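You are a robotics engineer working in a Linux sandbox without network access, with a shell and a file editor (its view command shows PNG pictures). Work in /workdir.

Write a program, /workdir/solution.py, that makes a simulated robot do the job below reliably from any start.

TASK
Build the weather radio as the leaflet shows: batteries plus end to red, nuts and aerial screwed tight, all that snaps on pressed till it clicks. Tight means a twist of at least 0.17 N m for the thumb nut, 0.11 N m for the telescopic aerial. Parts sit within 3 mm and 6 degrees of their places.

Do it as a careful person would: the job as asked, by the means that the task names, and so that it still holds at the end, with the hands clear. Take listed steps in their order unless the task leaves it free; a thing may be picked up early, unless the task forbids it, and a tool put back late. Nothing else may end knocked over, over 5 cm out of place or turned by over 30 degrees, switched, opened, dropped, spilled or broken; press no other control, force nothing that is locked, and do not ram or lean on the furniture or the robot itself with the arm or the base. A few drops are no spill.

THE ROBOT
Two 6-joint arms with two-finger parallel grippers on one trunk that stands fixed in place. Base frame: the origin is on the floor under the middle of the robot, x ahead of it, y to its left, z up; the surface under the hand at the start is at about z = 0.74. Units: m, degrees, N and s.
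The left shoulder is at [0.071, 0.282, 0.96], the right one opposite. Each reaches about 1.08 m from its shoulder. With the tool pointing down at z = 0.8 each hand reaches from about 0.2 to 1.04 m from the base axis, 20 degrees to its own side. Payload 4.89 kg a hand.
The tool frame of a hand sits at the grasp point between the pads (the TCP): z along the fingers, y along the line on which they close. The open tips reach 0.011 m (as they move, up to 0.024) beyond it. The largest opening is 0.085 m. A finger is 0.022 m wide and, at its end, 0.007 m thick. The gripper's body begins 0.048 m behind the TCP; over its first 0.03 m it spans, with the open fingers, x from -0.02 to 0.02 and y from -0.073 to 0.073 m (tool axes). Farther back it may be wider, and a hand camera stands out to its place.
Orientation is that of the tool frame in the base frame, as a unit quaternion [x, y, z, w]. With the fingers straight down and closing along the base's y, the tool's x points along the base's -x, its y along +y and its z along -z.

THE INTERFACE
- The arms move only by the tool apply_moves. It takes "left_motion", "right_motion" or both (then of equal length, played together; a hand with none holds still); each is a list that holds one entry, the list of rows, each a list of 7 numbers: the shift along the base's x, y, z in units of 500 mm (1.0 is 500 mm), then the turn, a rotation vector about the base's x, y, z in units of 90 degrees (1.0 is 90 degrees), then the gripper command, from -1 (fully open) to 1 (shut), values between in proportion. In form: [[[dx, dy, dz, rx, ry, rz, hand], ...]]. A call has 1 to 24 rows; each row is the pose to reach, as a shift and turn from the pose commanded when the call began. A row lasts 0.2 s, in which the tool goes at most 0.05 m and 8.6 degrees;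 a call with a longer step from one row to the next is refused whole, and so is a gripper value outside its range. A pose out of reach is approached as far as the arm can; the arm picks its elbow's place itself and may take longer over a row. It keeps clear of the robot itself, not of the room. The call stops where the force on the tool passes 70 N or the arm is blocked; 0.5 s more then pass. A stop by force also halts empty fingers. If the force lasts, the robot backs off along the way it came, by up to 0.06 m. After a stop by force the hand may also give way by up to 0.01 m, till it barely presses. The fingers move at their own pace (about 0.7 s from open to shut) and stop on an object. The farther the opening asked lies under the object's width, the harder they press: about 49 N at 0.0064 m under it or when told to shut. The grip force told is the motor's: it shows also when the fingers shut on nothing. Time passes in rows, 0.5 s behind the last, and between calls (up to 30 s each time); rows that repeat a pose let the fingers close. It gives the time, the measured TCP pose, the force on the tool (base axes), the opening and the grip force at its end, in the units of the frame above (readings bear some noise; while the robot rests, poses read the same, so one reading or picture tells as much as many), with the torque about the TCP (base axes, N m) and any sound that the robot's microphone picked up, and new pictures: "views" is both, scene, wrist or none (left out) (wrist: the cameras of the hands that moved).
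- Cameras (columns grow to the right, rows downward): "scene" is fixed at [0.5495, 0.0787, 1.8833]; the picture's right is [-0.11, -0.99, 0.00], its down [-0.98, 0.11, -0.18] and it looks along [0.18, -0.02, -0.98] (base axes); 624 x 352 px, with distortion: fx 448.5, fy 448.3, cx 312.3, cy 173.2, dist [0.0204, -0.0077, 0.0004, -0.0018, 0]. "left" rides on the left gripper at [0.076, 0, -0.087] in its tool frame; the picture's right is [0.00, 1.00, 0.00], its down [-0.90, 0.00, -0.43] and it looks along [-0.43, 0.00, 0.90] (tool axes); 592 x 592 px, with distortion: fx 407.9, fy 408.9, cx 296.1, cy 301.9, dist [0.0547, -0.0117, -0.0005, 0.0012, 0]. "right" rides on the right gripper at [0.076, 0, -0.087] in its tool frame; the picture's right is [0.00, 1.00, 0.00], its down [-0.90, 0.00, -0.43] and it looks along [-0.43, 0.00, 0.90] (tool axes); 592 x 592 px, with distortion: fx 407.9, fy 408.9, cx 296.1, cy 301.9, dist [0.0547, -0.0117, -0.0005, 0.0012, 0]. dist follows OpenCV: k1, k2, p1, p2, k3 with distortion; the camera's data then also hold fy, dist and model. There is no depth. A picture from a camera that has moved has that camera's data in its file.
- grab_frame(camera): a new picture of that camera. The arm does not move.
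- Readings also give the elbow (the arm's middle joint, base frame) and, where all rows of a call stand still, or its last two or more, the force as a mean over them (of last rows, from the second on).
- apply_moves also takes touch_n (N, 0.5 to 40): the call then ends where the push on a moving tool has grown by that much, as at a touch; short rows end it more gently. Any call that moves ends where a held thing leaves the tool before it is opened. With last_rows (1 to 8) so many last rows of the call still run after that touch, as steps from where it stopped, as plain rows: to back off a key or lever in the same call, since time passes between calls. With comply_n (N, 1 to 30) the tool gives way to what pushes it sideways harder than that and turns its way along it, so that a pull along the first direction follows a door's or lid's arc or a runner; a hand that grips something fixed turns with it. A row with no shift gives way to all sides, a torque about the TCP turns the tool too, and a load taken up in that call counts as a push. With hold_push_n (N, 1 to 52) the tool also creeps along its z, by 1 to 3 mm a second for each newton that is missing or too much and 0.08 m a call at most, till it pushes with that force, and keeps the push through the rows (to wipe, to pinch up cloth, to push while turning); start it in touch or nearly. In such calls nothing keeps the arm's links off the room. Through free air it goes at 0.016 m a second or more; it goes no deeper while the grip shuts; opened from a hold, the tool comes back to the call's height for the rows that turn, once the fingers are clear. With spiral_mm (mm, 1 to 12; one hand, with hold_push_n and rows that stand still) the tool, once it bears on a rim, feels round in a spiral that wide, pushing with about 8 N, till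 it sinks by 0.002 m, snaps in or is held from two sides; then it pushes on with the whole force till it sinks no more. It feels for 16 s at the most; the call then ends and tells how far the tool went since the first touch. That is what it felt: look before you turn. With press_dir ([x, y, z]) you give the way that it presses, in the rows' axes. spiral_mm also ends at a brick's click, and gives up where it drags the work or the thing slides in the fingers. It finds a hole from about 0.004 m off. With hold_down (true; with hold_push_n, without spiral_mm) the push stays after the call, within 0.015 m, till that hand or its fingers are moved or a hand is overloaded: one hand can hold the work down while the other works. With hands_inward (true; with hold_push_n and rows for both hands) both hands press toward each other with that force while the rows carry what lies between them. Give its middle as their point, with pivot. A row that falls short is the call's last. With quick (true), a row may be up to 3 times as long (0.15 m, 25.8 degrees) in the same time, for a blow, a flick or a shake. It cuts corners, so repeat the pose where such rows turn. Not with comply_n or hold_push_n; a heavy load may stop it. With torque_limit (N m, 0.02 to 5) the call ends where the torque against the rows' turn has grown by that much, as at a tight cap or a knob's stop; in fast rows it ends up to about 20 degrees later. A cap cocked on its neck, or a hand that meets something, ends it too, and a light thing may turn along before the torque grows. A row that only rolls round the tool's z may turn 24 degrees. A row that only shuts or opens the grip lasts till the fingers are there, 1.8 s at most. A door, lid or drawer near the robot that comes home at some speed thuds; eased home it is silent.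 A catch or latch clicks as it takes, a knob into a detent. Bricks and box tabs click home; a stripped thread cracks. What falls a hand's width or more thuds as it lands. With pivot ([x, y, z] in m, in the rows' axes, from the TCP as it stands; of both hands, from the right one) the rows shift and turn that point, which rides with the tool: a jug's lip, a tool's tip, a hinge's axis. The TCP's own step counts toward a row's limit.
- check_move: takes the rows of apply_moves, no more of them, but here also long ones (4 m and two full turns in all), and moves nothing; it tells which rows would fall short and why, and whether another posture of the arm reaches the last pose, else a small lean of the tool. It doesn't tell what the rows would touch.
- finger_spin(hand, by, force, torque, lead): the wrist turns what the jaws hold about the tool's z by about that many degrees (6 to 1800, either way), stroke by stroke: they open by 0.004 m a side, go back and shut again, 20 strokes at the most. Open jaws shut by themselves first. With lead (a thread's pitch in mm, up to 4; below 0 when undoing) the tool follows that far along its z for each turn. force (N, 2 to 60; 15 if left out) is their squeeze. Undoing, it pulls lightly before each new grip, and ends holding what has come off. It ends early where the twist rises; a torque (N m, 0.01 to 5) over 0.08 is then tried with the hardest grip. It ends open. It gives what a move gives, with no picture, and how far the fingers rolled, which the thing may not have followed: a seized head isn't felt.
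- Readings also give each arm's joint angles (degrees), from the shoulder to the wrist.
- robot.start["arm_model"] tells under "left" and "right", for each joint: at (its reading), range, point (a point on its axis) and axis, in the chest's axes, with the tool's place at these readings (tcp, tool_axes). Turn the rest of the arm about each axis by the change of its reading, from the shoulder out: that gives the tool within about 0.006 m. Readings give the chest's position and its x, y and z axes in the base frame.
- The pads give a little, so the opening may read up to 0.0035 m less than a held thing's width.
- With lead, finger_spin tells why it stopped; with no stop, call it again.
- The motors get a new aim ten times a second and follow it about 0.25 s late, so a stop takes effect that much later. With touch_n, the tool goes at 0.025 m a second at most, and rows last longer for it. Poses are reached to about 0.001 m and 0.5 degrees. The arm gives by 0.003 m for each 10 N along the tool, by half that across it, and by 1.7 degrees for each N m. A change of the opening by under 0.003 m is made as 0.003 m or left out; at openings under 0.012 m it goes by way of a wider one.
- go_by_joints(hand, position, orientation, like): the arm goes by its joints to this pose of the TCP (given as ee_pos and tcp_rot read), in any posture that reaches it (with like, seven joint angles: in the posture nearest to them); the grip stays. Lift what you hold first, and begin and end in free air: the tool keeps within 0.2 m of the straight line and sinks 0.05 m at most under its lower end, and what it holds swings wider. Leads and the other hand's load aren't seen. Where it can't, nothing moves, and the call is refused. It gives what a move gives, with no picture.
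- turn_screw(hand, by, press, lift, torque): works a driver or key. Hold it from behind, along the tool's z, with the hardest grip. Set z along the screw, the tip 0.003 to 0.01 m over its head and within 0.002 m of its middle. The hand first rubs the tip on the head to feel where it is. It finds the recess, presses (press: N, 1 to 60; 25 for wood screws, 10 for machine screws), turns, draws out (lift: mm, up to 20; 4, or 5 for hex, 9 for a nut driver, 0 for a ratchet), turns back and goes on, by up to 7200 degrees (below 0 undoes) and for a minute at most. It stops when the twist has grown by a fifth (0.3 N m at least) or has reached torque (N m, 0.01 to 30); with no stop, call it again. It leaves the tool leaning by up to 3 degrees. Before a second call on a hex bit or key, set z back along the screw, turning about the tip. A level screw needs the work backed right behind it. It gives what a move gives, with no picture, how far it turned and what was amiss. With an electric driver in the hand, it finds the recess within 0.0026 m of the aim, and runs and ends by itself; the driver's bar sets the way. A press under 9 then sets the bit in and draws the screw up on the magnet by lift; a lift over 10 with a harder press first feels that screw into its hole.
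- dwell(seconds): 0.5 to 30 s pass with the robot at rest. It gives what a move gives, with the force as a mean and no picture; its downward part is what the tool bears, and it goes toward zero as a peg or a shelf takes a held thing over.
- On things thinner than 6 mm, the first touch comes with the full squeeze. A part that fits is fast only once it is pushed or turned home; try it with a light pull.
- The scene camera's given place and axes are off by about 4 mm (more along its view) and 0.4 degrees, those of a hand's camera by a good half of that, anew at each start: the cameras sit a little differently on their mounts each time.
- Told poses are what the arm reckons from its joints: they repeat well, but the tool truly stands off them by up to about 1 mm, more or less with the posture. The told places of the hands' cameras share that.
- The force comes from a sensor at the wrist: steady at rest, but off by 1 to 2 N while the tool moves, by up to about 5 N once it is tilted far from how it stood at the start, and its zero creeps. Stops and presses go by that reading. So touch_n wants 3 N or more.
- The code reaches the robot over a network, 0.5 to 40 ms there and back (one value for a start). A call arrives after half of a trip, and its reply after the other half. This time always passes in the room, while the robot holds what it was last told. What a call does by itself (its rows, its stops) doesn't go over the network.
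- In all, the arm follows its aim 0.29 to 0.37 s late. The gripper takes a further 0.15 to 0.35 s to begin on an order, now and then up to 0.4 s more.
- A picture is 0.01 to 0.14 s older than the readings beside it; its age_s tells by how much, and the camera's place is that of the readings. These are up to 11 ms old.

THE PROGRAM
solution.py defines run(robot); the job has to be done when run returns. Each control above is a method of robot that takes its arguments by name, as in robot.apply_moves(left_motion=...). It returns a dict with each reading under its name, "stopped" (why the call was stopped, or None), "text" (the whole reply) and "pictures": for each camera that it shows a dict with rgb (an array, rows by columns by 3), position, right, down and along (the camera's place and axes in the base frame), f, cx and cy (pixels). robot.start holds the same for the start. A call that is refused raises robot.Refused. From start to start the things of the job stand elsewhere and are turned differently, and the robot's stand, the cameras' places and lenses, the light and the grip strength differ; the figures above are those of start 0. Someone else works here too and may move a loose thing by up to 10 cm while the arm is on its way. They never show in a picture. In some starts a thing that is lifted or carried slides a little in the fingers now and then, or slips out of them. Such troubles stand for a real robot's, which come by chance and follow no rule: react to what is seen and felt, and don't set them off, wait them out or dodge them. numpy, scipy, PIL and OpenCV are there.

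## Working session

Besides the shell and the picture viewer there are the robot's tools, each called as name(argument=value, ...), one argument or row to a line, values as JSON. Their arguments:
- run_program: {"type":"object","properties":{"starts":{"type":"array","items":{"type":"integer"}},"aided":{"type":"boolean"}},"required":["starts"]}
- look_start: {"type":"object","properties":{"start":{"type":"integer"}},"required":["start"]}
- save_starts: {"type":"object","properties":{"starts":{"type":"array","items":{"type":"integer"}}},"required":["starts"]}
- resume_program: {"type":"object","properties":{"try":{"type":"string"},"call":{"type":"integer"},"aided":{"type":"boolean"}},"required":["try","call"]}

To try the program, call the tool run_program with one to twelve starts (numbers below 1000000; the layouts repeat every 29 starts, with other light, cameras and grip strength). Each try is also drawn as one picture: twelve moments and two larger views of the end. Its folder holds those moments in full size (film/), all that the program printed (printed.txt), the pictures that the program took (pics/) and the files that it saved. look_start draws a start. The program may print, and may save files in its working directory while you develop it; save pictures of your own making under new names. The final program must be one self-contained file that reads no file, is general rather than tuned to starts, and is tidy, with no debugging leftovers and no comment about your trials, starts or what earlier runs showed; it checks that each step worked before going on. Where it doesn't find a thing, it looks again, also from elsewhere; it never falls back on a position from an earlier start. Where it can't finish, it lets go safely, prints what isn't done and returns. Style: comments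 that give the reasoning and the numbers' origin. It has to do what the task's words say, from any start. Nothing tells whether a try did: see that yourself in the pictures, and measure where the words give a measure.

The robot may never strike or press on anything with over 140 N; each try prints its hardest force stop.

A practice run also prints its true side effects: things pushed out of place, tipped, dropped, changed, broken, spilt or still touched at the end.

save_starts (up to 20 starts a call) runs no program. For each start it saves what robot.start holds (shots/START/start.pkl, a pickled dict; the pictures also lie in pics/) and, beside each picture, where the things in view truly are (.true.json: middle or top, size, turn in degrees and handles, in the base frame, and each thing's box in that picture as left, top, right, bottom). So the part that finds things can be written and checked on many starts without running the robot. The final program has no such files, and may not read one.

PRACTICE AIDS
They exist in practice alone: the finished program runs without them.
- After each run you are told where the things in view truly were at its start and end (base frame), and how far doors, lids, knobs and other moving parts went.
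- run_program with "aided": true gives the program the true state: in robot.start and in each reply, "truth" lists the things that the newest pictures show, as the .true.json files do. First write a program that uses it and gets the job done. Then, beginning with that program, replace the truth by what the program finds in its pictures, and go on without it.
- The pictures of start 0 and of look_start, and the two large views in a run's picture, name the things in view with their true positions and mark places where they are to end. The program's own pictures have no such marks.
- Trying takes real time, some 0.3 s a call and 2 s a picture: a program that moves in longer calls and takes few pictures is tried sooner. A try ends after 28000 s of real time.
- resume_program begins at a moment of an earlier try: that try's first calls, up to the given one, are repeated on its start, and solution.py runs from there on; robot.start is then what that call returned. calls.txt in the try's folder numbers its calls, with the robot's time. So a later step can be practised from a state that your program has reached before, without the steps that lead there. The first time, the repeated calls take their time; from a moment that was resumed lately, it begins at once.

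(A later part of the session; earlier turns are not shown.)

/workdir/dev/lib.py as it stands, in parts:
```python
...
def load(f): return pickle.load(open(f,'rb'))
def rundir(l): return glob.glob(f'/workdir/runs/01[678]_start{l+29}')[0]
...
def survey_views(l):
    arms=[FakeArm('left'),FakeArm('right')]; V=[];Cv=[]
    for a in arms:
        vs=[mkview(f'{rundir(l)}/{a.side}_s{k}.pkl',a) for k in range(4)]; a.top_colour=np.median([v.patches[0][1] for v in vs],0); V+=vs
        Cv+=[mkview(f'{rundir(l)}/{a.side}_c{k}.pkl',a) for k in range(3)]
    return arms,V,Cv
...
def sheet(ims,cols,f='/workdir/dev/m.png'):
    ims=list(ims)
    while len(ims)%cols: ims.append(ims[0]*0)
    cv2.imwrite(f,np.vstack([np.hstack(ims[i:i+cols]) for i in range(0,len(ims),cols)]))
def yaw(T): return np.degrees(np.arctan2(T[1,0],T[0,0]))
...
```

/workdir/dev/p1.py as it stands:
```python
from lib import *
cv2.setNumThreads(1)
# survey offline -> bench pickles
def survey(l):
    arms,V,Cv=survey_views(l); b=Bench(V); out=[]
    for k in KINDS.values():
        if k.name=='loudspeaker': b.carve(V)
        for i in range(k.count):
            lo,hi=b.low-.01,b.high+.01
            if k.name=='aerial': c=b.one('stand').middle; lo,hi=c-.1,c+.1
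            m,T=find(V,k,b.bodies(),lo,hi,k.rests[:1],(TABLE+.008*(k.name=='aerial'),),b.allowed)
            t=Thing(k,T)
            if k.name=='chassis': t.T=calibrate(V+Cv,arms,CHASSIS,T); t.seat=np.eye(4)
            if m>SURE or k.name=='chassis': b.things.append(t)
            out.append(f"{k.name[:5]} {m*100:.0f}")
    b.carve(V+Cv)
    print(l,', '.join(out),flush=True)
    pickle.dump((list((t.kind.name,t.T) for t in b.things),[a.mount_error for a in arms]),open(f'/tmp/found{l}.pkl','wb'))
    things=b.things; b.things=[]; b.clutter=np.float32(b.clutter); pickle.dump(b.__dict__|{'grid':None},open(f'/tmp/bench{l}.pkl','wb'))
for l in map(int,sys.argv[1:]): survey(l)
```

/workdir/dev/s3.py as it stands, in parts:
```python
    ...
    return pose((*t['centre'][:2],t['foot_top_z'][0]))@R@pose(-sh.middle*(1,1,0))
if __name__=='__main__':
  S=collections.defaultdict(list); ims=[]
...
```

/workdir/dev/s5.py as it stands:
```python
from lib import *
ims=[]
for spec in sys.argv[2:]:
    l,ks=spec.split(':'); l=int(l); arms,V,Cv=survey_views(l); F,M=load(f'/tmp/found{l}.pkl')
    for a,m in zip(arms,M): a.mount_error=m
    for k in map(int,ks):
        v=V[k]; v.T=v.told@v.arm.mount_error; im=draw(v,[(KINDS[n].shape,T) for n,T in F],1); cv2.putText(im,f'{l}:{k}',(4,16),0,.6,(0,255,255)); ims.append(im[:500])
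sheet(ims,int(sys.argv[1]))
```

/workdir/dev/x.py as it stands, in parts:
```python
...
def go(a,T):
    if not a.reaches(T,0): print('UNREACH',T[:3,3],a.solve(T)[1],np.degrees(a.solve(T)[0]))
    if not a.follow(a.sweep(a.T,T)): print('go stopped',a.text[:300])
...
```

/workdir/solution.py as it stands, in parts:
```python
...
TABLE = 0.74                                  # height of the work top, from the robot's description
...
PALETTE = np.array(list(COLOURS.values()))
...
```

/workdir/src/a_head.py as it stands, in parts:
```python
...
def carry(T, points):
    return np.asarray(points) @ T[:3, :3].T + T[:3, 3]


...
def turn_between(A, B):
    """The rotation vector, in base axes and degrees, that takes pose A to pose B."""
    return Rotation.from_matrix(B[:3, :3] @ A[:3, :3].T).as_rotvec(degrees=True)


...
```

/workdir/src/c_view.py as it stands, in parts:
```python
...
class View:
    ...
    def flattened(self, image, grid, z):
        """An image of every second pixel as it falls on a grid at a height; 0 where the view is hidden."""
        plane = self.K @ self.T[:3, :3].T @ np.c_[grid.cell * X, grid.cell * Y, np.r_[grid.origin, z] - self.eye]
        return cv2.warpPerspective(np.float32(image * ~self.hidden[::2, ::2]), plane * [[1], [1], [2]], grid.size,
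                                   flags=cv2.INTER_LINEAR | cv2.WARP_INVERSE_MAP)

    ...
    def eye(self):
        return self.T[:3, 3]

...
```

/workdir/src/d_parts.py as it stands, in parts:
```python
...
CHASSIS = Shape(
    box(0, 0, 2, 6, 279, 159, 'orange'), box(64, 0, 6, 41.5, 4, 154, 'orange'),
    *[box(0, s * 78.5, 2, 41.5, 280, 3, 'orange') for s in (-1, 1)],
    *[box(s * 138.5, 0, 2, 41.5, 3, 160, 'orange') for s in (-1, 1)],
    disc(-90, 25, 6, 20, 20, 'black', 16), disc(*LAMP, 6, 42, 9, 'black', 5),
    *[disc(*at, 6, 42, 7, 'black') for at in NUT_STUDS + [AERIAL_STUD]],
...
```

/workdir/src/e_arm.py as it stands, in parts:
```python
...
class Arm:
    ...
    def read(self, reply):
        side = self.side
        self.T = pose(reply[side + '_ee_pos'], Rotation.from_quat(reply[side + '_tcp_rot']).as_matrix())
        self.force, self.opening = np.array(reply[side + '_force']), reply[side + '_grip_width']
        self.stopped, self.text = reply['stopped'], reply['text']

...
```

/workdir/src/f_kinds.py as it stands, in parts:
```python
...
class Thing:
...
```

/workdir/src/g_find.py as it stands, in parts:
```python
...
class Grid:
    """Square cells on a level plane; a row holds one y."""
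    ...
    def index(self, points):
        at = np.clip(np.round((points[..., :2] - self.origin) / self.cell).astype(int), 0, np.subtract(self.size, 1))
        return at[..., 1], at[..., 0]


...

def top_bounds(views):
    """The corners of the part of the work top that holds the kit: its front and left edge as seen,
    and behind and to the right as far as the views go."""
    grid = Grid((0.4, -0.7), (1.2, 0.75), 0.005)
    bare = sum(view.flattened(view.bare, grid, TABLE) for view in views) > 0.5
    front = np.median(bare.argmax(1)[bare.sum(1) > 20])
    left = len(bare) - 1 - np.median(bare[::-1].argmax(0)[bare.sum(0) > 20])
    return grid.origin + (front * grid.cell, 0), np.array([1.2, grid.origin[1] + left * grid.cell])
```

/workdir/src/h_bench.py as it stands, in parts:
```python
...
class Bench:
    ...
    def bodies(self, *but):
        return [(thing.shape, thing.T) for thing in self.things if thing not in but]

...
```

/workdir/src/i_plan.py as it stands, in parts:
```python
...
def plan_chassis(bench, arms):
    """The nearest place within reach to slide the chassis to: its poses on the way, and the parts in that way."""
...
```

```bash
cd /workdir/dev; cat > p2.py <<'E'
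from lib import *
def bench_of(l):
    b=Bench.__new__(Bench); b.__dict__.update(load(f'/tmp/bench{l}.pkl')); b.grid=Grid((0.4, -0.8), (1.35, 0.7), 0.007)
    b.things=[Thing(KINDS[n],T) for n,T in load(f'/tmp/found{l}.pkl')[0]]; b.one('chassis').seat=np.eye(4); return b
def plot(b,label,extra=()):
    h=(b.clutter==0).sum(0); im=np.zeros((*h.shape,3),np.uint8); im[b.on_top]=90; im[h>0]=np.c_[100+0*h[h>0],0*h[h>0],np.clip(60+h[h>0]*6,0,255)]
    im[b.foreign&(h==0)]=(60,90,60); im=cv2.resize(im,None,fx=2,fy=2,interpolation=0)
    for k,(shape,T) in enumerate(b.bodies()+list(extra)):
        c=((carry(T,shape.corners).reshape(-1,3)[:,:2]-b.grid.origin)/b.grid.cell+.5)*2
        if k<len(b.things): cv2.fillConvexPoly(im,cv2.convexHull(np.int32(c)),tuple(map(float,np.clip(PALETTE[shape.tint[0]][::-1]*200,0,255))))
        else: cv2.polylines(im,[cv2.convexHull(np.int32(c))],True,(0,255,0))
    im=np.ascontiguousarray(im.transpose(1,0,2)[::-1,::-1][10:-25,15:-5]); cv2.putText(im,label,(4,16),0,.6,(0,255,255)); return im
class FR: pass
def mkarms(l):
    r=FR(); r.start=load(f'{rundir(l)}/start.pkl'); A=[Arm(r,'left'),Arm(r,'right')]
    for a in A: a.load=None
    return A
if __name__=='__main__':
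    ims=[]
    for l in range(29):
        b=bench_of(l); A=mkarms(l); t0=time.time(); way,bl=plan_chassis(b,A); c=b.one('chassis').T
        print(l,np.round(c[:2,3],3),round(yaw(c)),None if way is None else (np.round((way[-1]-c)[:2,3],2),round(turn_between(c,way[-1])[2]),[t.kind.name for t in bl]),f'{time.time()-t0:.1f}s',flush=True)
        ims.append(plot(b,str(l),[(CHASSIS,way[-1])] if way else []))
    sheet(ims,5)
E
export OPENBLAS_NUM_THREADS=1; python p2.py
```

```text
0 [0.815 0.044] -90 (array([ 0., -0.]), 0, []) 0.1s
1 [0.908 0.037] 92 (array([-0.06,  0.1 ]), -24, ['ferrite rod', 'battery', 'thumb nut']) 1.3s
2 [0.876 0.049] -90 (array([-0.04, -0.  ]), 0, ['tuning knob', 'bulb']) 0.6s
3 [0.788 0.007] -83 (array([ 0., -0.]), 0, []) 0.1s
4 [ 0.808 -0.12 ] -80 (array([ 0., -0.]), 0, []) 0.1s
5 [ 0.79  -0.024] -92 (array([ 0., -0.]), 0, []) 0.1s
6 [0.865 0.094] -90 (array([-0.03, -0.02]), 0, ['thumb nut', 'thumb nut']) 0.6s
7 [0.848 0.047] -90 (array([-0.01, -0.  ]), 0, ['small knob']) 0.1s
8 [ 0.815 -0.105] -90 (array([-0.02,  0.02]), 0, []) 0.1s
9 [0.94  0.035] -84 (array([-0.11, -0.  ]), 0, ['tuner board', 'tuning knob', 'thumb nut', 'small knob']) 1.1s
10 [0.816 0.095] -90 (array([ 0., -0.]), 0, []) 0.1s
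11 [ 0.917 -0.029] 91 (array([-0.1 ,  0.02]), 0, ['loudspeaker', 'crank']) 1.2s
12 [ 0.815 -0.005] -90 (array([ 0., -0.]), 0, []) 0.1s
13 [0.842 0.072] 2 (array([-0.05,  0.02]), 0, ['crank', 'thumb nut']) 0.9s
14 [ 0.898 -0.029] -92 (array([-0.06, -0.  ]), 12, ['loudspeaker', 'cap', 'thumb nut']) 1.3s
15 [ 0.802 -0.035] -94 (array([ 0., -0.]), 0, []) 0.1s
16 [ 0.807 -0.031] -88 (array([ 0., -0.]), 0, []) 0.1s
17 [ 0.858 -0.09 ] -88 (array([-0.02,  0.02]), 12, ['ferrite rod', 'tuning knob', 'crank']) 1.6s
18 [ 0.802 -0.004] -89 (array([ 0., -0.]), 0, []) 0.1s
19 [0.815 0.095] -90 (array([ 0., -0.]), 0, []) 0.1s
20 [0.81  0.086] -88 (array([ 0., -0.]), 0, []) 0.1s
21 [ 0.802 -0.002] -89 (array([ 0., -0.]), 0, []) 0.1s
22 [0.868 0.085] -89 (array([-0.04, -0.  ]), 0, ['tuner board', 'bulb']) 1.1s
23 [ 0.815 -0.105] -90 (array([0.  , 0.06]), 0, []) 0.1s
24 [ 0.815 -0.005] -90 (array([ 0., -0.]), 0, []) 0.1s
25 [0.826 0.094] 3 (array([-0.02,  0.04]), 0, ['tuning knob', 'small knob']) 0.8s
26 [ 0.811 -0.004] -88 (array([ 0., -0.]), 0, []) 0.1s
27 [0.849 0.079] -179 (array([-0.05,  0.16]), -12, ['panel', 'tuner board', 'cap']) 1.3s
28 [0.855 0.051] -95 (array([-0.02, -0.  ]), 0, ['dynamo']) 0.2s
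```

View /workdir/dev/m.png

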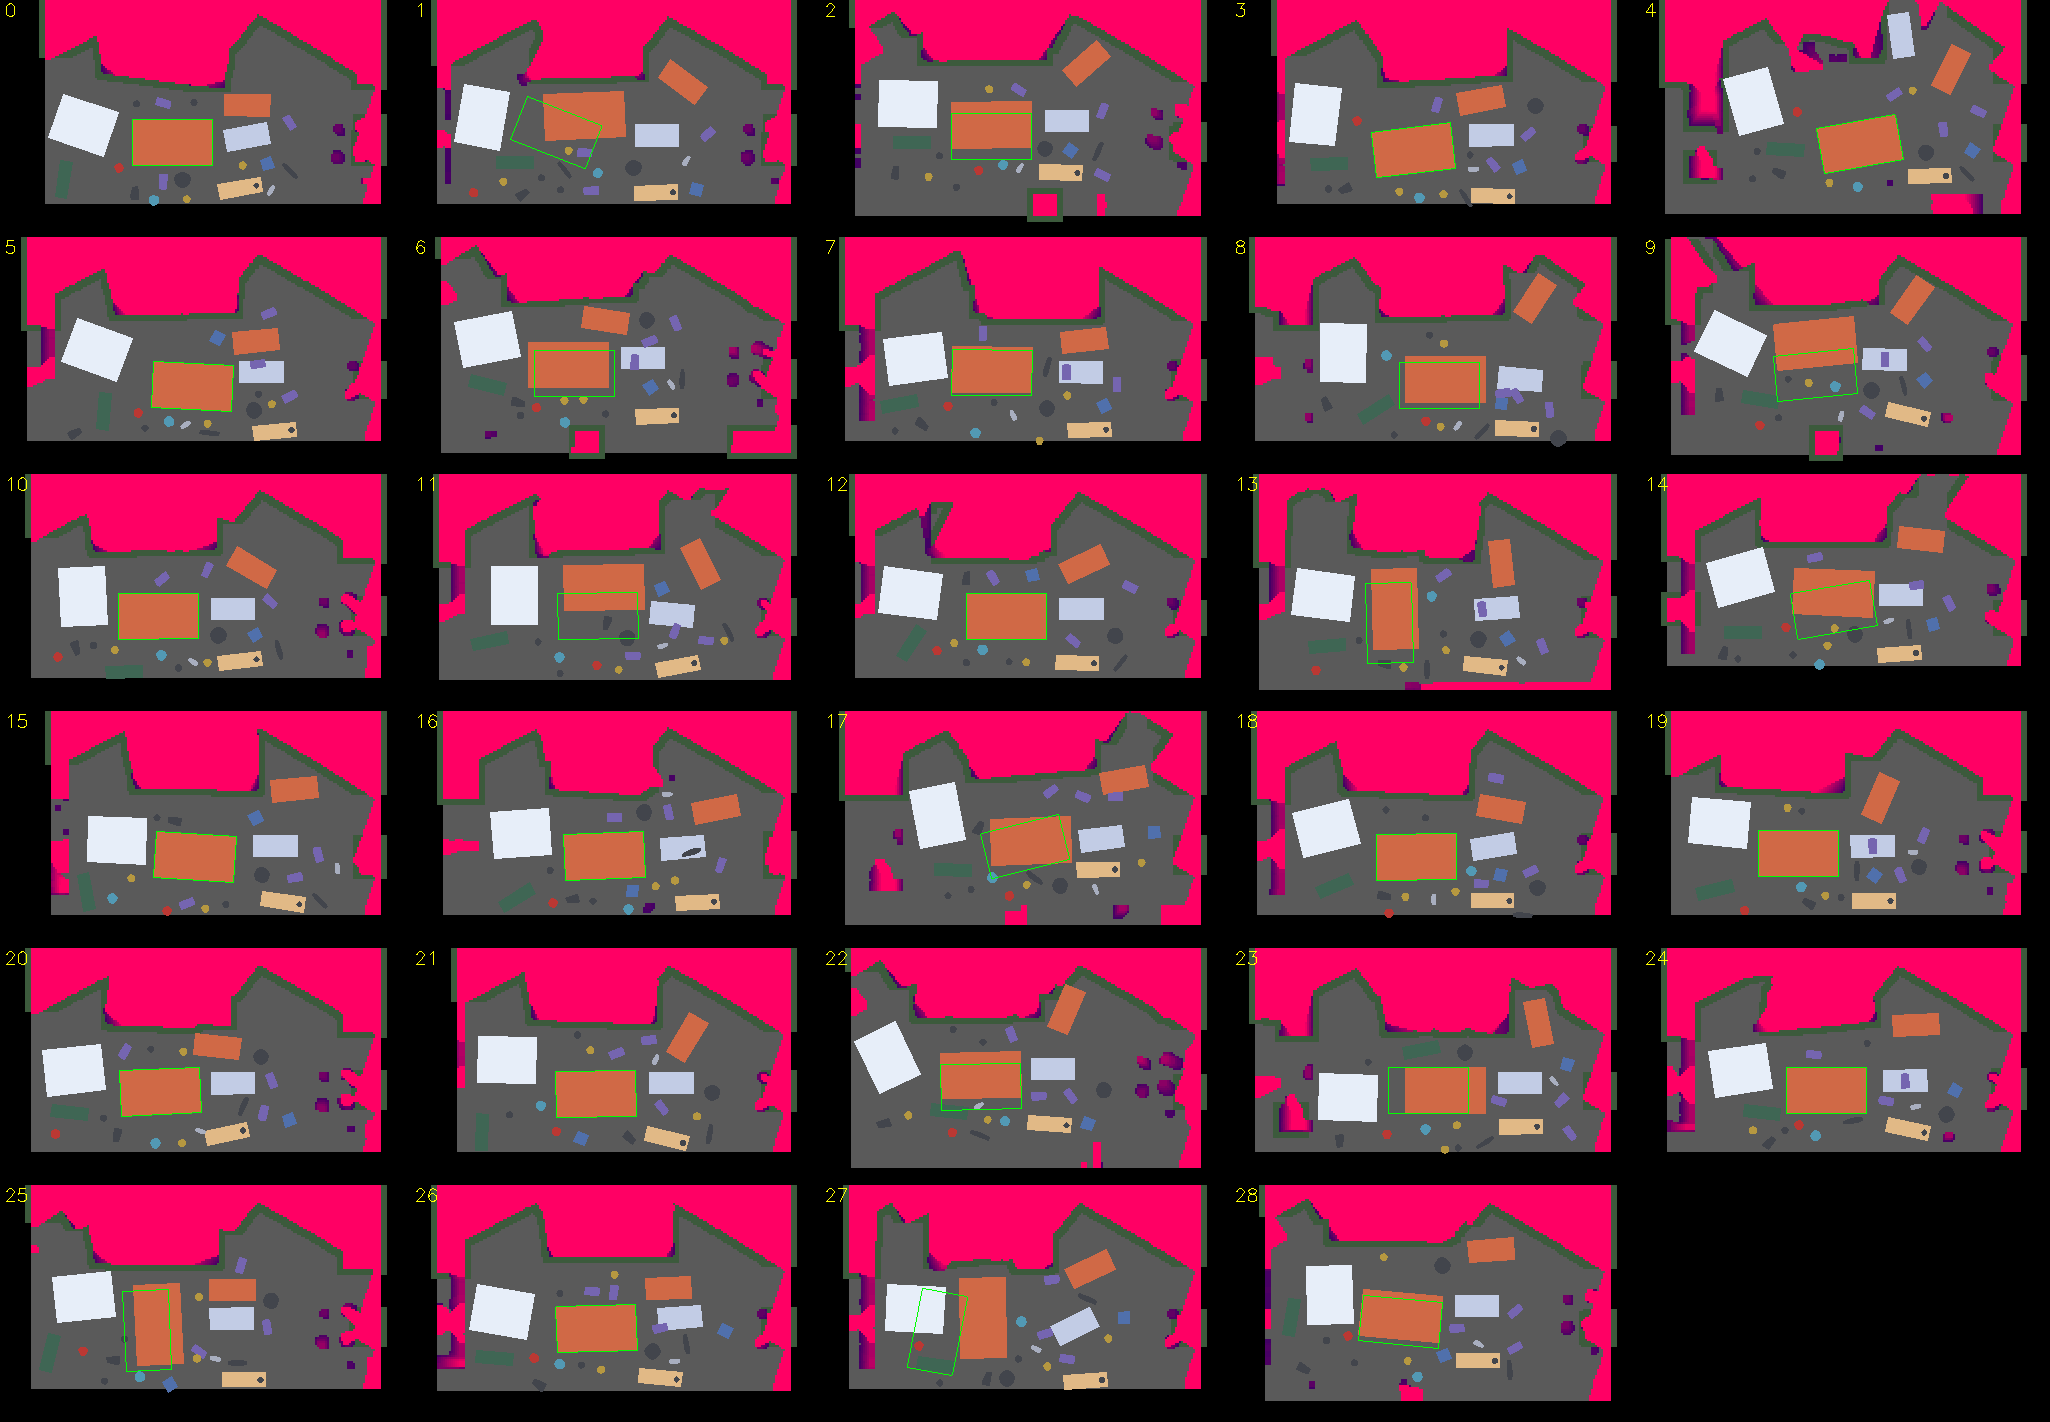

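```bash
cd /workdir/dev; export OPENBLAS_NUM_THREADS=1; cat > p3.py <<'E'
from lib import *
ims=[]
for spec in sys.argv[2:]:
    l,k=map(int,spec.split(':')); arms,V,Cv=survey_views(l); v=V[k]
    im=np.uint8(v.rgb)[:,:,::-1].copy(); b=cv2.resize(np.uint8(v.bare),None,fx=2,fy=2,interpolation=0)
    cv2.drawContours(im,cv2.findContours(b,cv2.RETR_LIST,1)[0],-1,(0,255,0)); cv2.putText(im,spec,(4,16),0,.6,(0,255,255)); ims.append(im[:520])
sheet(ims,int(sys.argv[1]))
E
python p3.py 3 2:7 6:7 9:7 17:3 23:0 28:3 8:0 24:0 16:7
```

```text
(no output)
```

View /workdir/dev/m.png

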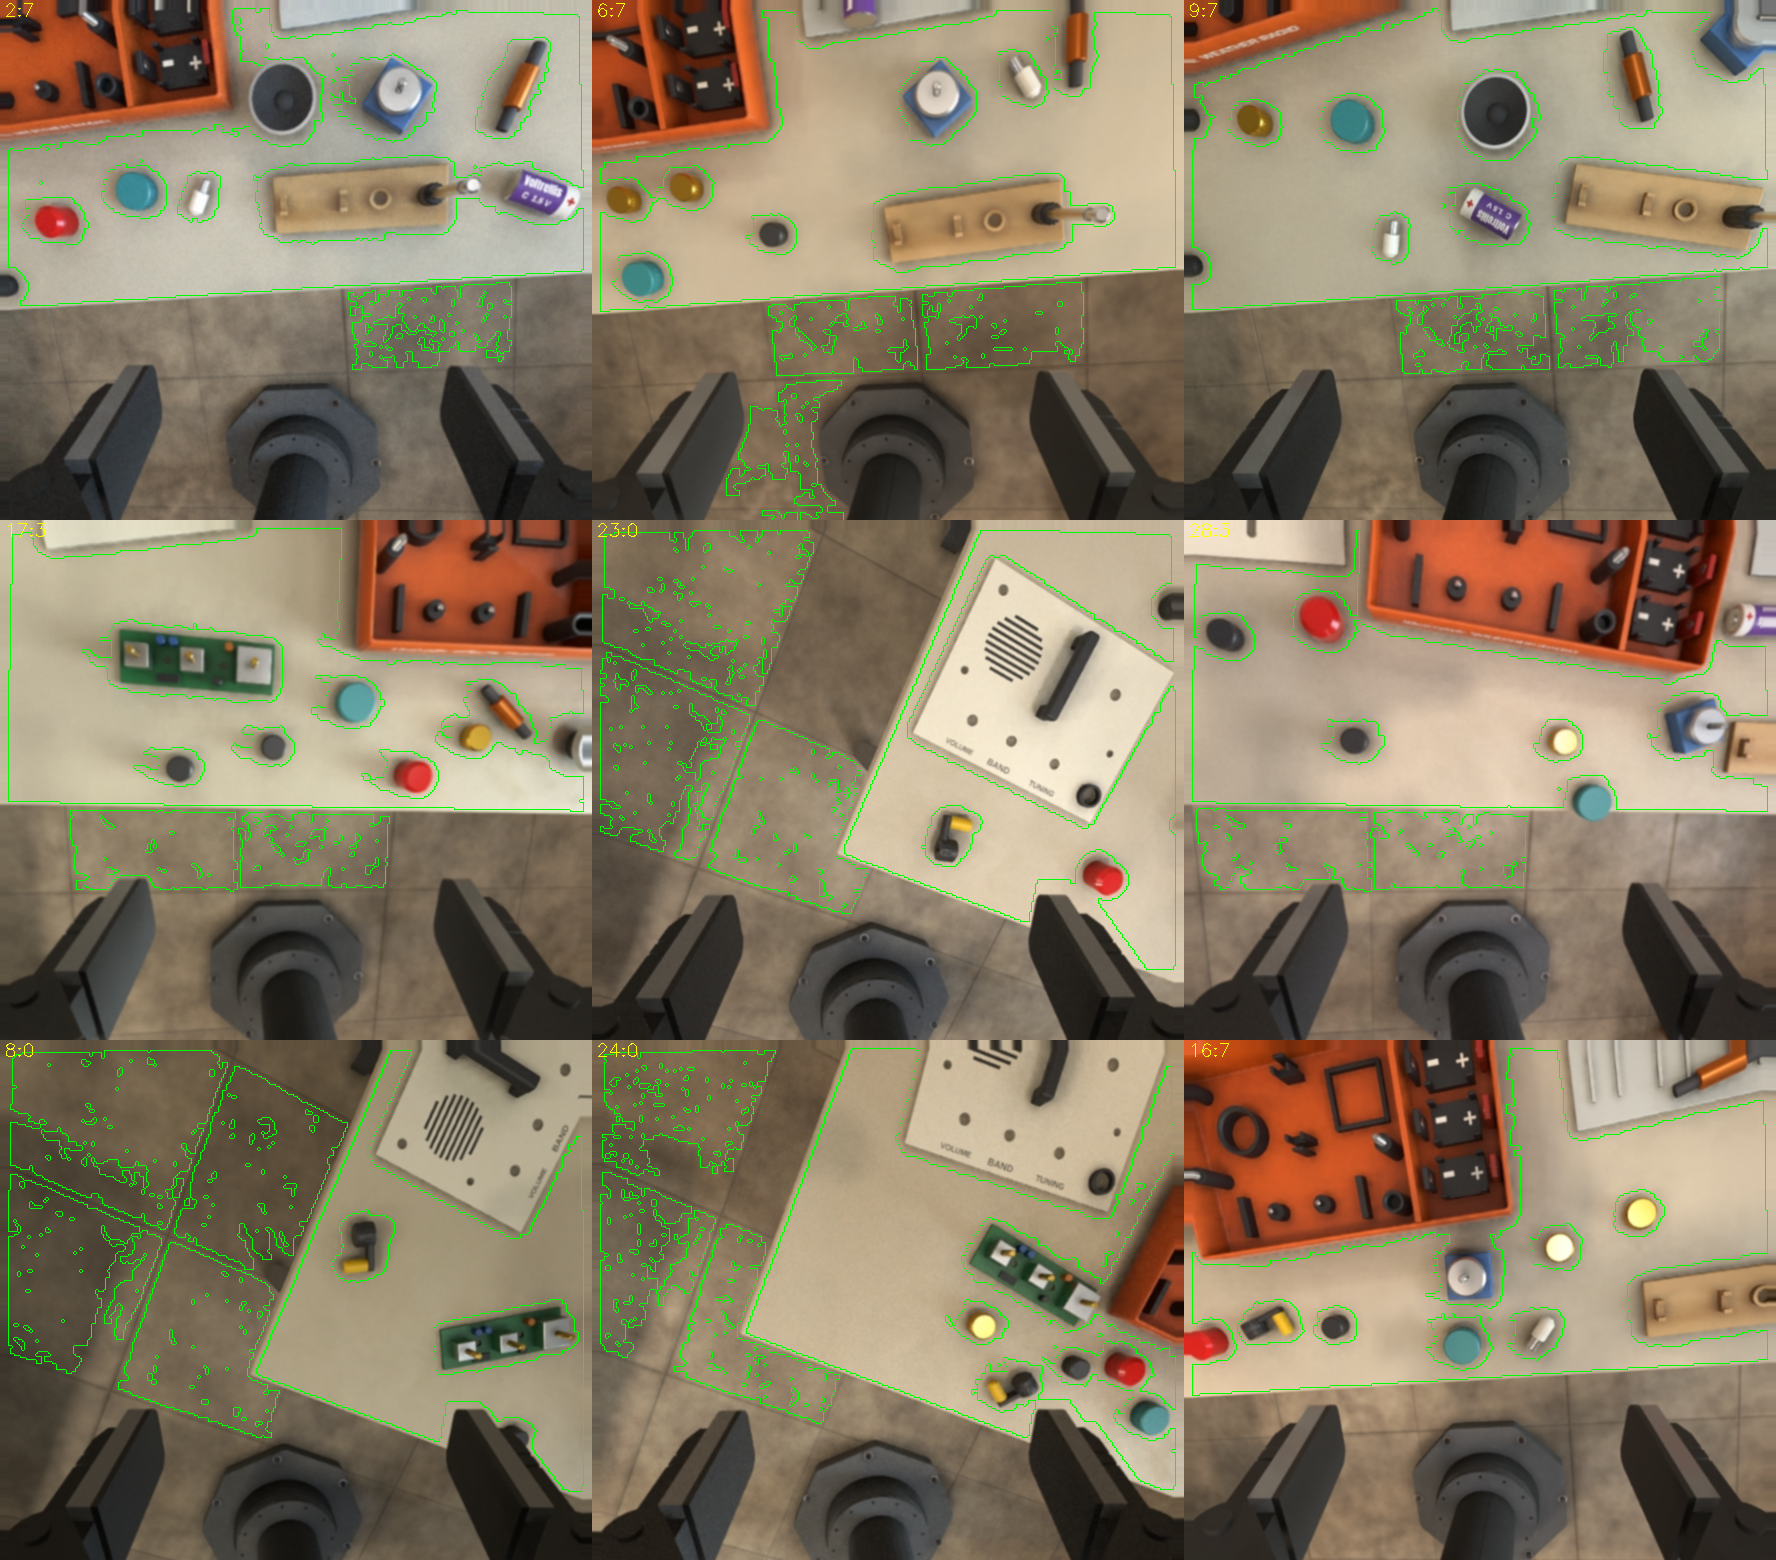

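```bash
cd /workdir && python - <<'E'
f='/workdir/src/g_find.py'
s=open(f).read(); s=s[:s.index('def top_bounds')]+'''def top_bounds(views):
    """The corners of the part of the work top that holds the kit: its front and left edge as seen, and behind and
    to the right as far as the views go. The floor can look like the top, but the top's edge lies between them."""
    grid = Grid((0.4, -0.7), (1.2, 0.75), 0.004)
    labels = ndimage.label(np.any([ndimage.binary_erosion(view.flattened(view.bare, grid, TABLE) > 0.9) for view in views], 0))[0]
    top = labels == 1 + np.bincount(labels.ravel())[1:].argmax()
    front = np.percentile(top.argmax(1)[top.sum(1) > 20], 15) - 2
    left = len(top) + 1 - np.percentile(top[::-1].argmax(0)[top.sum(0) > 20], 15)
    return grid.origin + (front * grid.cell, 0), np.array([1.2, grid.origin[1] + left * grid.cell])
'''
open(f,'w').write(s)
E
cd dev; export OPENBLAS_NUM_THREADS=1; sed -i "s/print(l,', '/print(l,np.round([b.low[0],b.high[1]],3),', '/" p1.py; (python p1.py $(seq 0 14) > /tmp/a.txt & python p1.py $(seq 15 28) > /tmp/b.txt; wait); cat /tmp/a.txt /tmp/b.txt | cut -c 1-18,190-; python p2.py | grep -v '\[\])'
```

```text
0 [0.58  0.508] ch, small 79, aeria 52, bulb 51
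1 [0.58  0.504] ch, small 70, aeria 56, bulb 43
2 [0.628 0.512] ch, small 70, aeria 60, bulb 37
3 [0.58 0.46] chassmall 77, aeria 60, bulb 36
4 [0.628 0.36 ] ch, small 81, aeria 47, bulb 15
5 [0.58 0.46] chassmall 72, aeria 52, bulb 35
6 [0.628 0.56 ] ch, small 75, aeria 62, bulb 47
7 [0.58  0.456] ch, small 67, aeria 59, bulb 32
8 [0.58  0.356] ch, small 74, aeria 43, bulb 33
9 [0.628 0.46 ] ch small 73, aeria 63, bulb 34
10 [0.584 0.556] c0, small 72, aeria 49, bulb 48
11 [0.576 0.457] c3, small 76, aeria 55, bulb 47
12 [0.58  0.456] c7, small 74, aeria 58, bulb 14
13 [0.58  0.456] c0, small 67, aeria 54, bulb 47
14 [0.628 0.46 ] c9, small 74, aeria 62, bulb 34
15 [0.584 0.412] c5, small 73, aeria 48, bulb 42
16 [0.58  0.408] c2, small 70, aeria 52, bulb 29
17 [0.632 0.36 ] c4, small 64, aeria 55, bulb 39
18 [0.584 0.46 ] c8, small 74, aeria 61, bulb 37
19 [0.58  0.556] c6, small 69, aeria 46, bulb 48
20 [0.58  0.556] c6, small 80, aeria 58, bulb 43
21 [0.58  0.456] c4, small 74, aeria 61, bulb 37
22 [0.632 0.56 ] c3, small 68, aeria 61, bulb 28
23 [0.58 0.36] cha small 69, aeria 38, bulb 43
24 [0.58  0.456] c5, small 72, aeria 61, bulb 45
25 [0.58 0.56] cha small 85, aeria 51, bulb 40
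26 [0.58 0.46] cha small 71, aeria 54, bulb 46
27 [0.58 0.46] cha small 67, aeria 56, bulb 42
28 [0.632 0.504] c4, small 82, aeria 60, bulb 47
1 [0.908 0.037] 92 (array([-0.06,  0.1 ]), -24, ['ferrite rod', 'battery', 'thumb nut']) 1.3s
2 [0.876 0.049] -90 (array([-0.04, -0.  ]), 0, ['tuning knob', 'bulb']) 0.6s
6 [0.865 0.094] -90 (array([-0.03, -0.02]), 0, ['thumb nut', 'thumb nut']) 0.6s
7 [0.848 0.047] -90 (array([-0.01, -0.  ]), 0, ['small knob']) 0.1s
9 [0.94  0.035] -84 (array([-0.11, -0.  ]), 0, ['tuner board', 'tuning knob', 'thumb nut', 'small knob']) 1.0s
11 [ 0.917 -0.029] 91 (array([-0.1 ,  0.02]), 0, ['loudspeaker', 'crank']) 1.1s
13 [0.842 0.072] 2 (array([-0.05,  0.02]), 0, ['crank', 'thumb nut']) 0.8s
14 [ 0.898 -0.029] -92 (array([-0.06, -0.  ]), 12, ['loudspeaker', 'cap', 'thumb nut']) 1.2s
17 [ 0.858 -0.09 ] -88 (array([-0.02,  0.02]), 12, ['ferrite rod', 'tuning knob', 'crank']) 1.5s
22 [0.868 0.085] -89 (array([-0.04, -0.  ]), 0, ['tuner board', 'bulb']) 1.1s
25 [0.826 0.094] 3 (array([-0.02,  0.04]), 0, ['tuning knob', 'small knob']) 0.8s
27 [0.849 0.079] -179 (array([-0.05,  0.16]), -12, ['panel', 'tuner board', 'cap']) 1.3s
28 [0.855 0.051] -95 (array([-0.02, -0.  ]), 0, ['dynamo']) 0.2s
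```

View /workdir/dev/m.png

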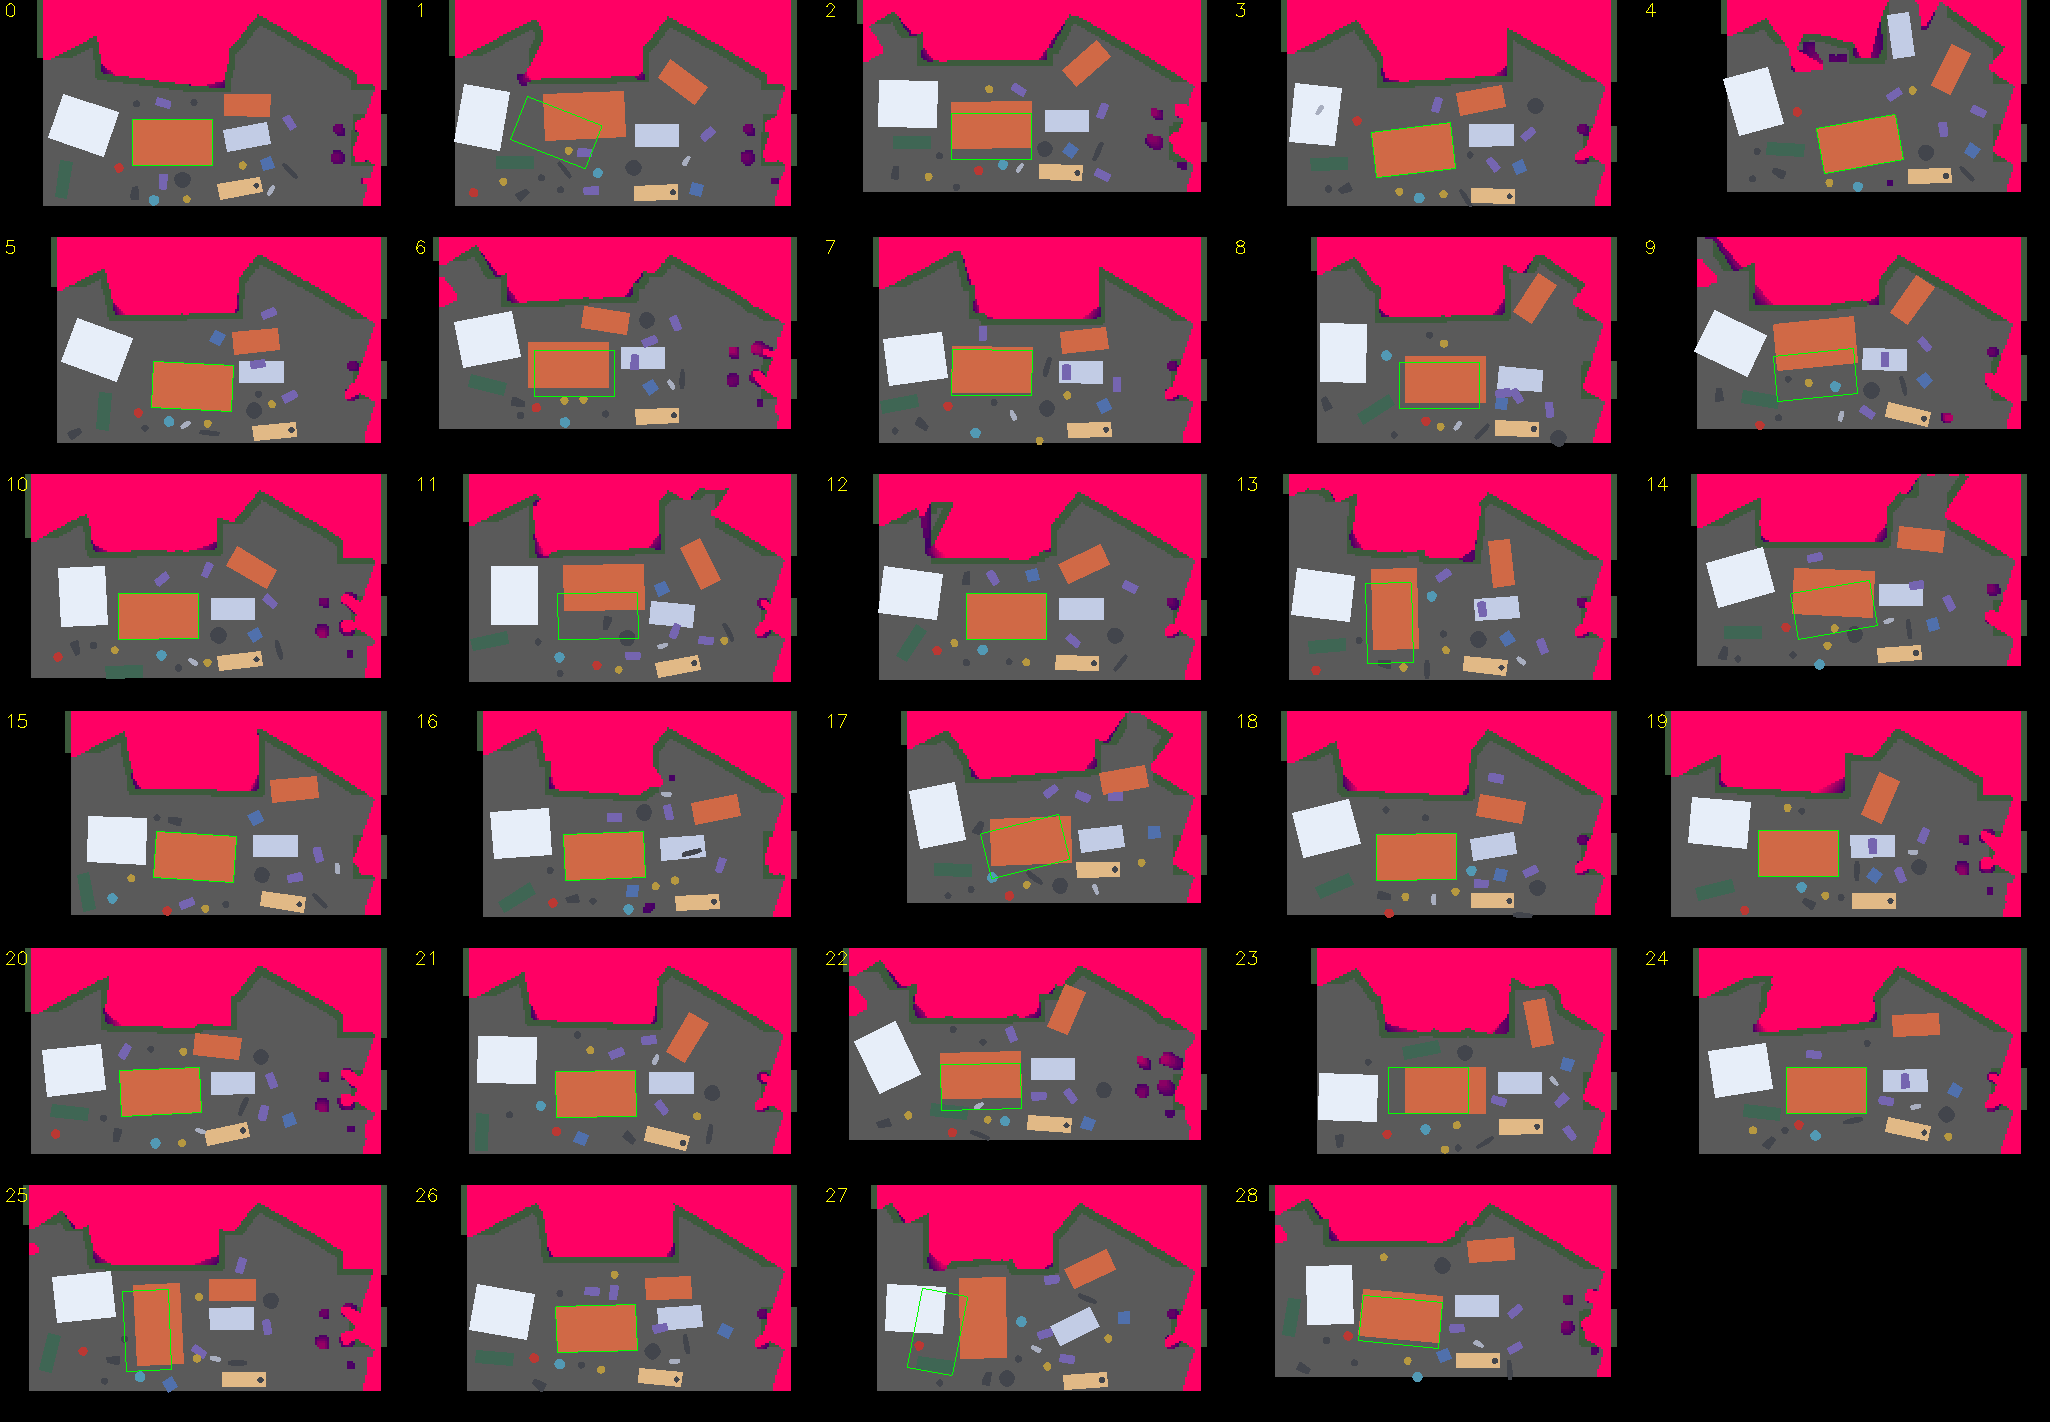

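```bash
cd /workdir/dev; export OPENBLAS_NUM_THREADS=1; python s5.py 3 12:347 22:347 3:347
```

```text
(no output)
```

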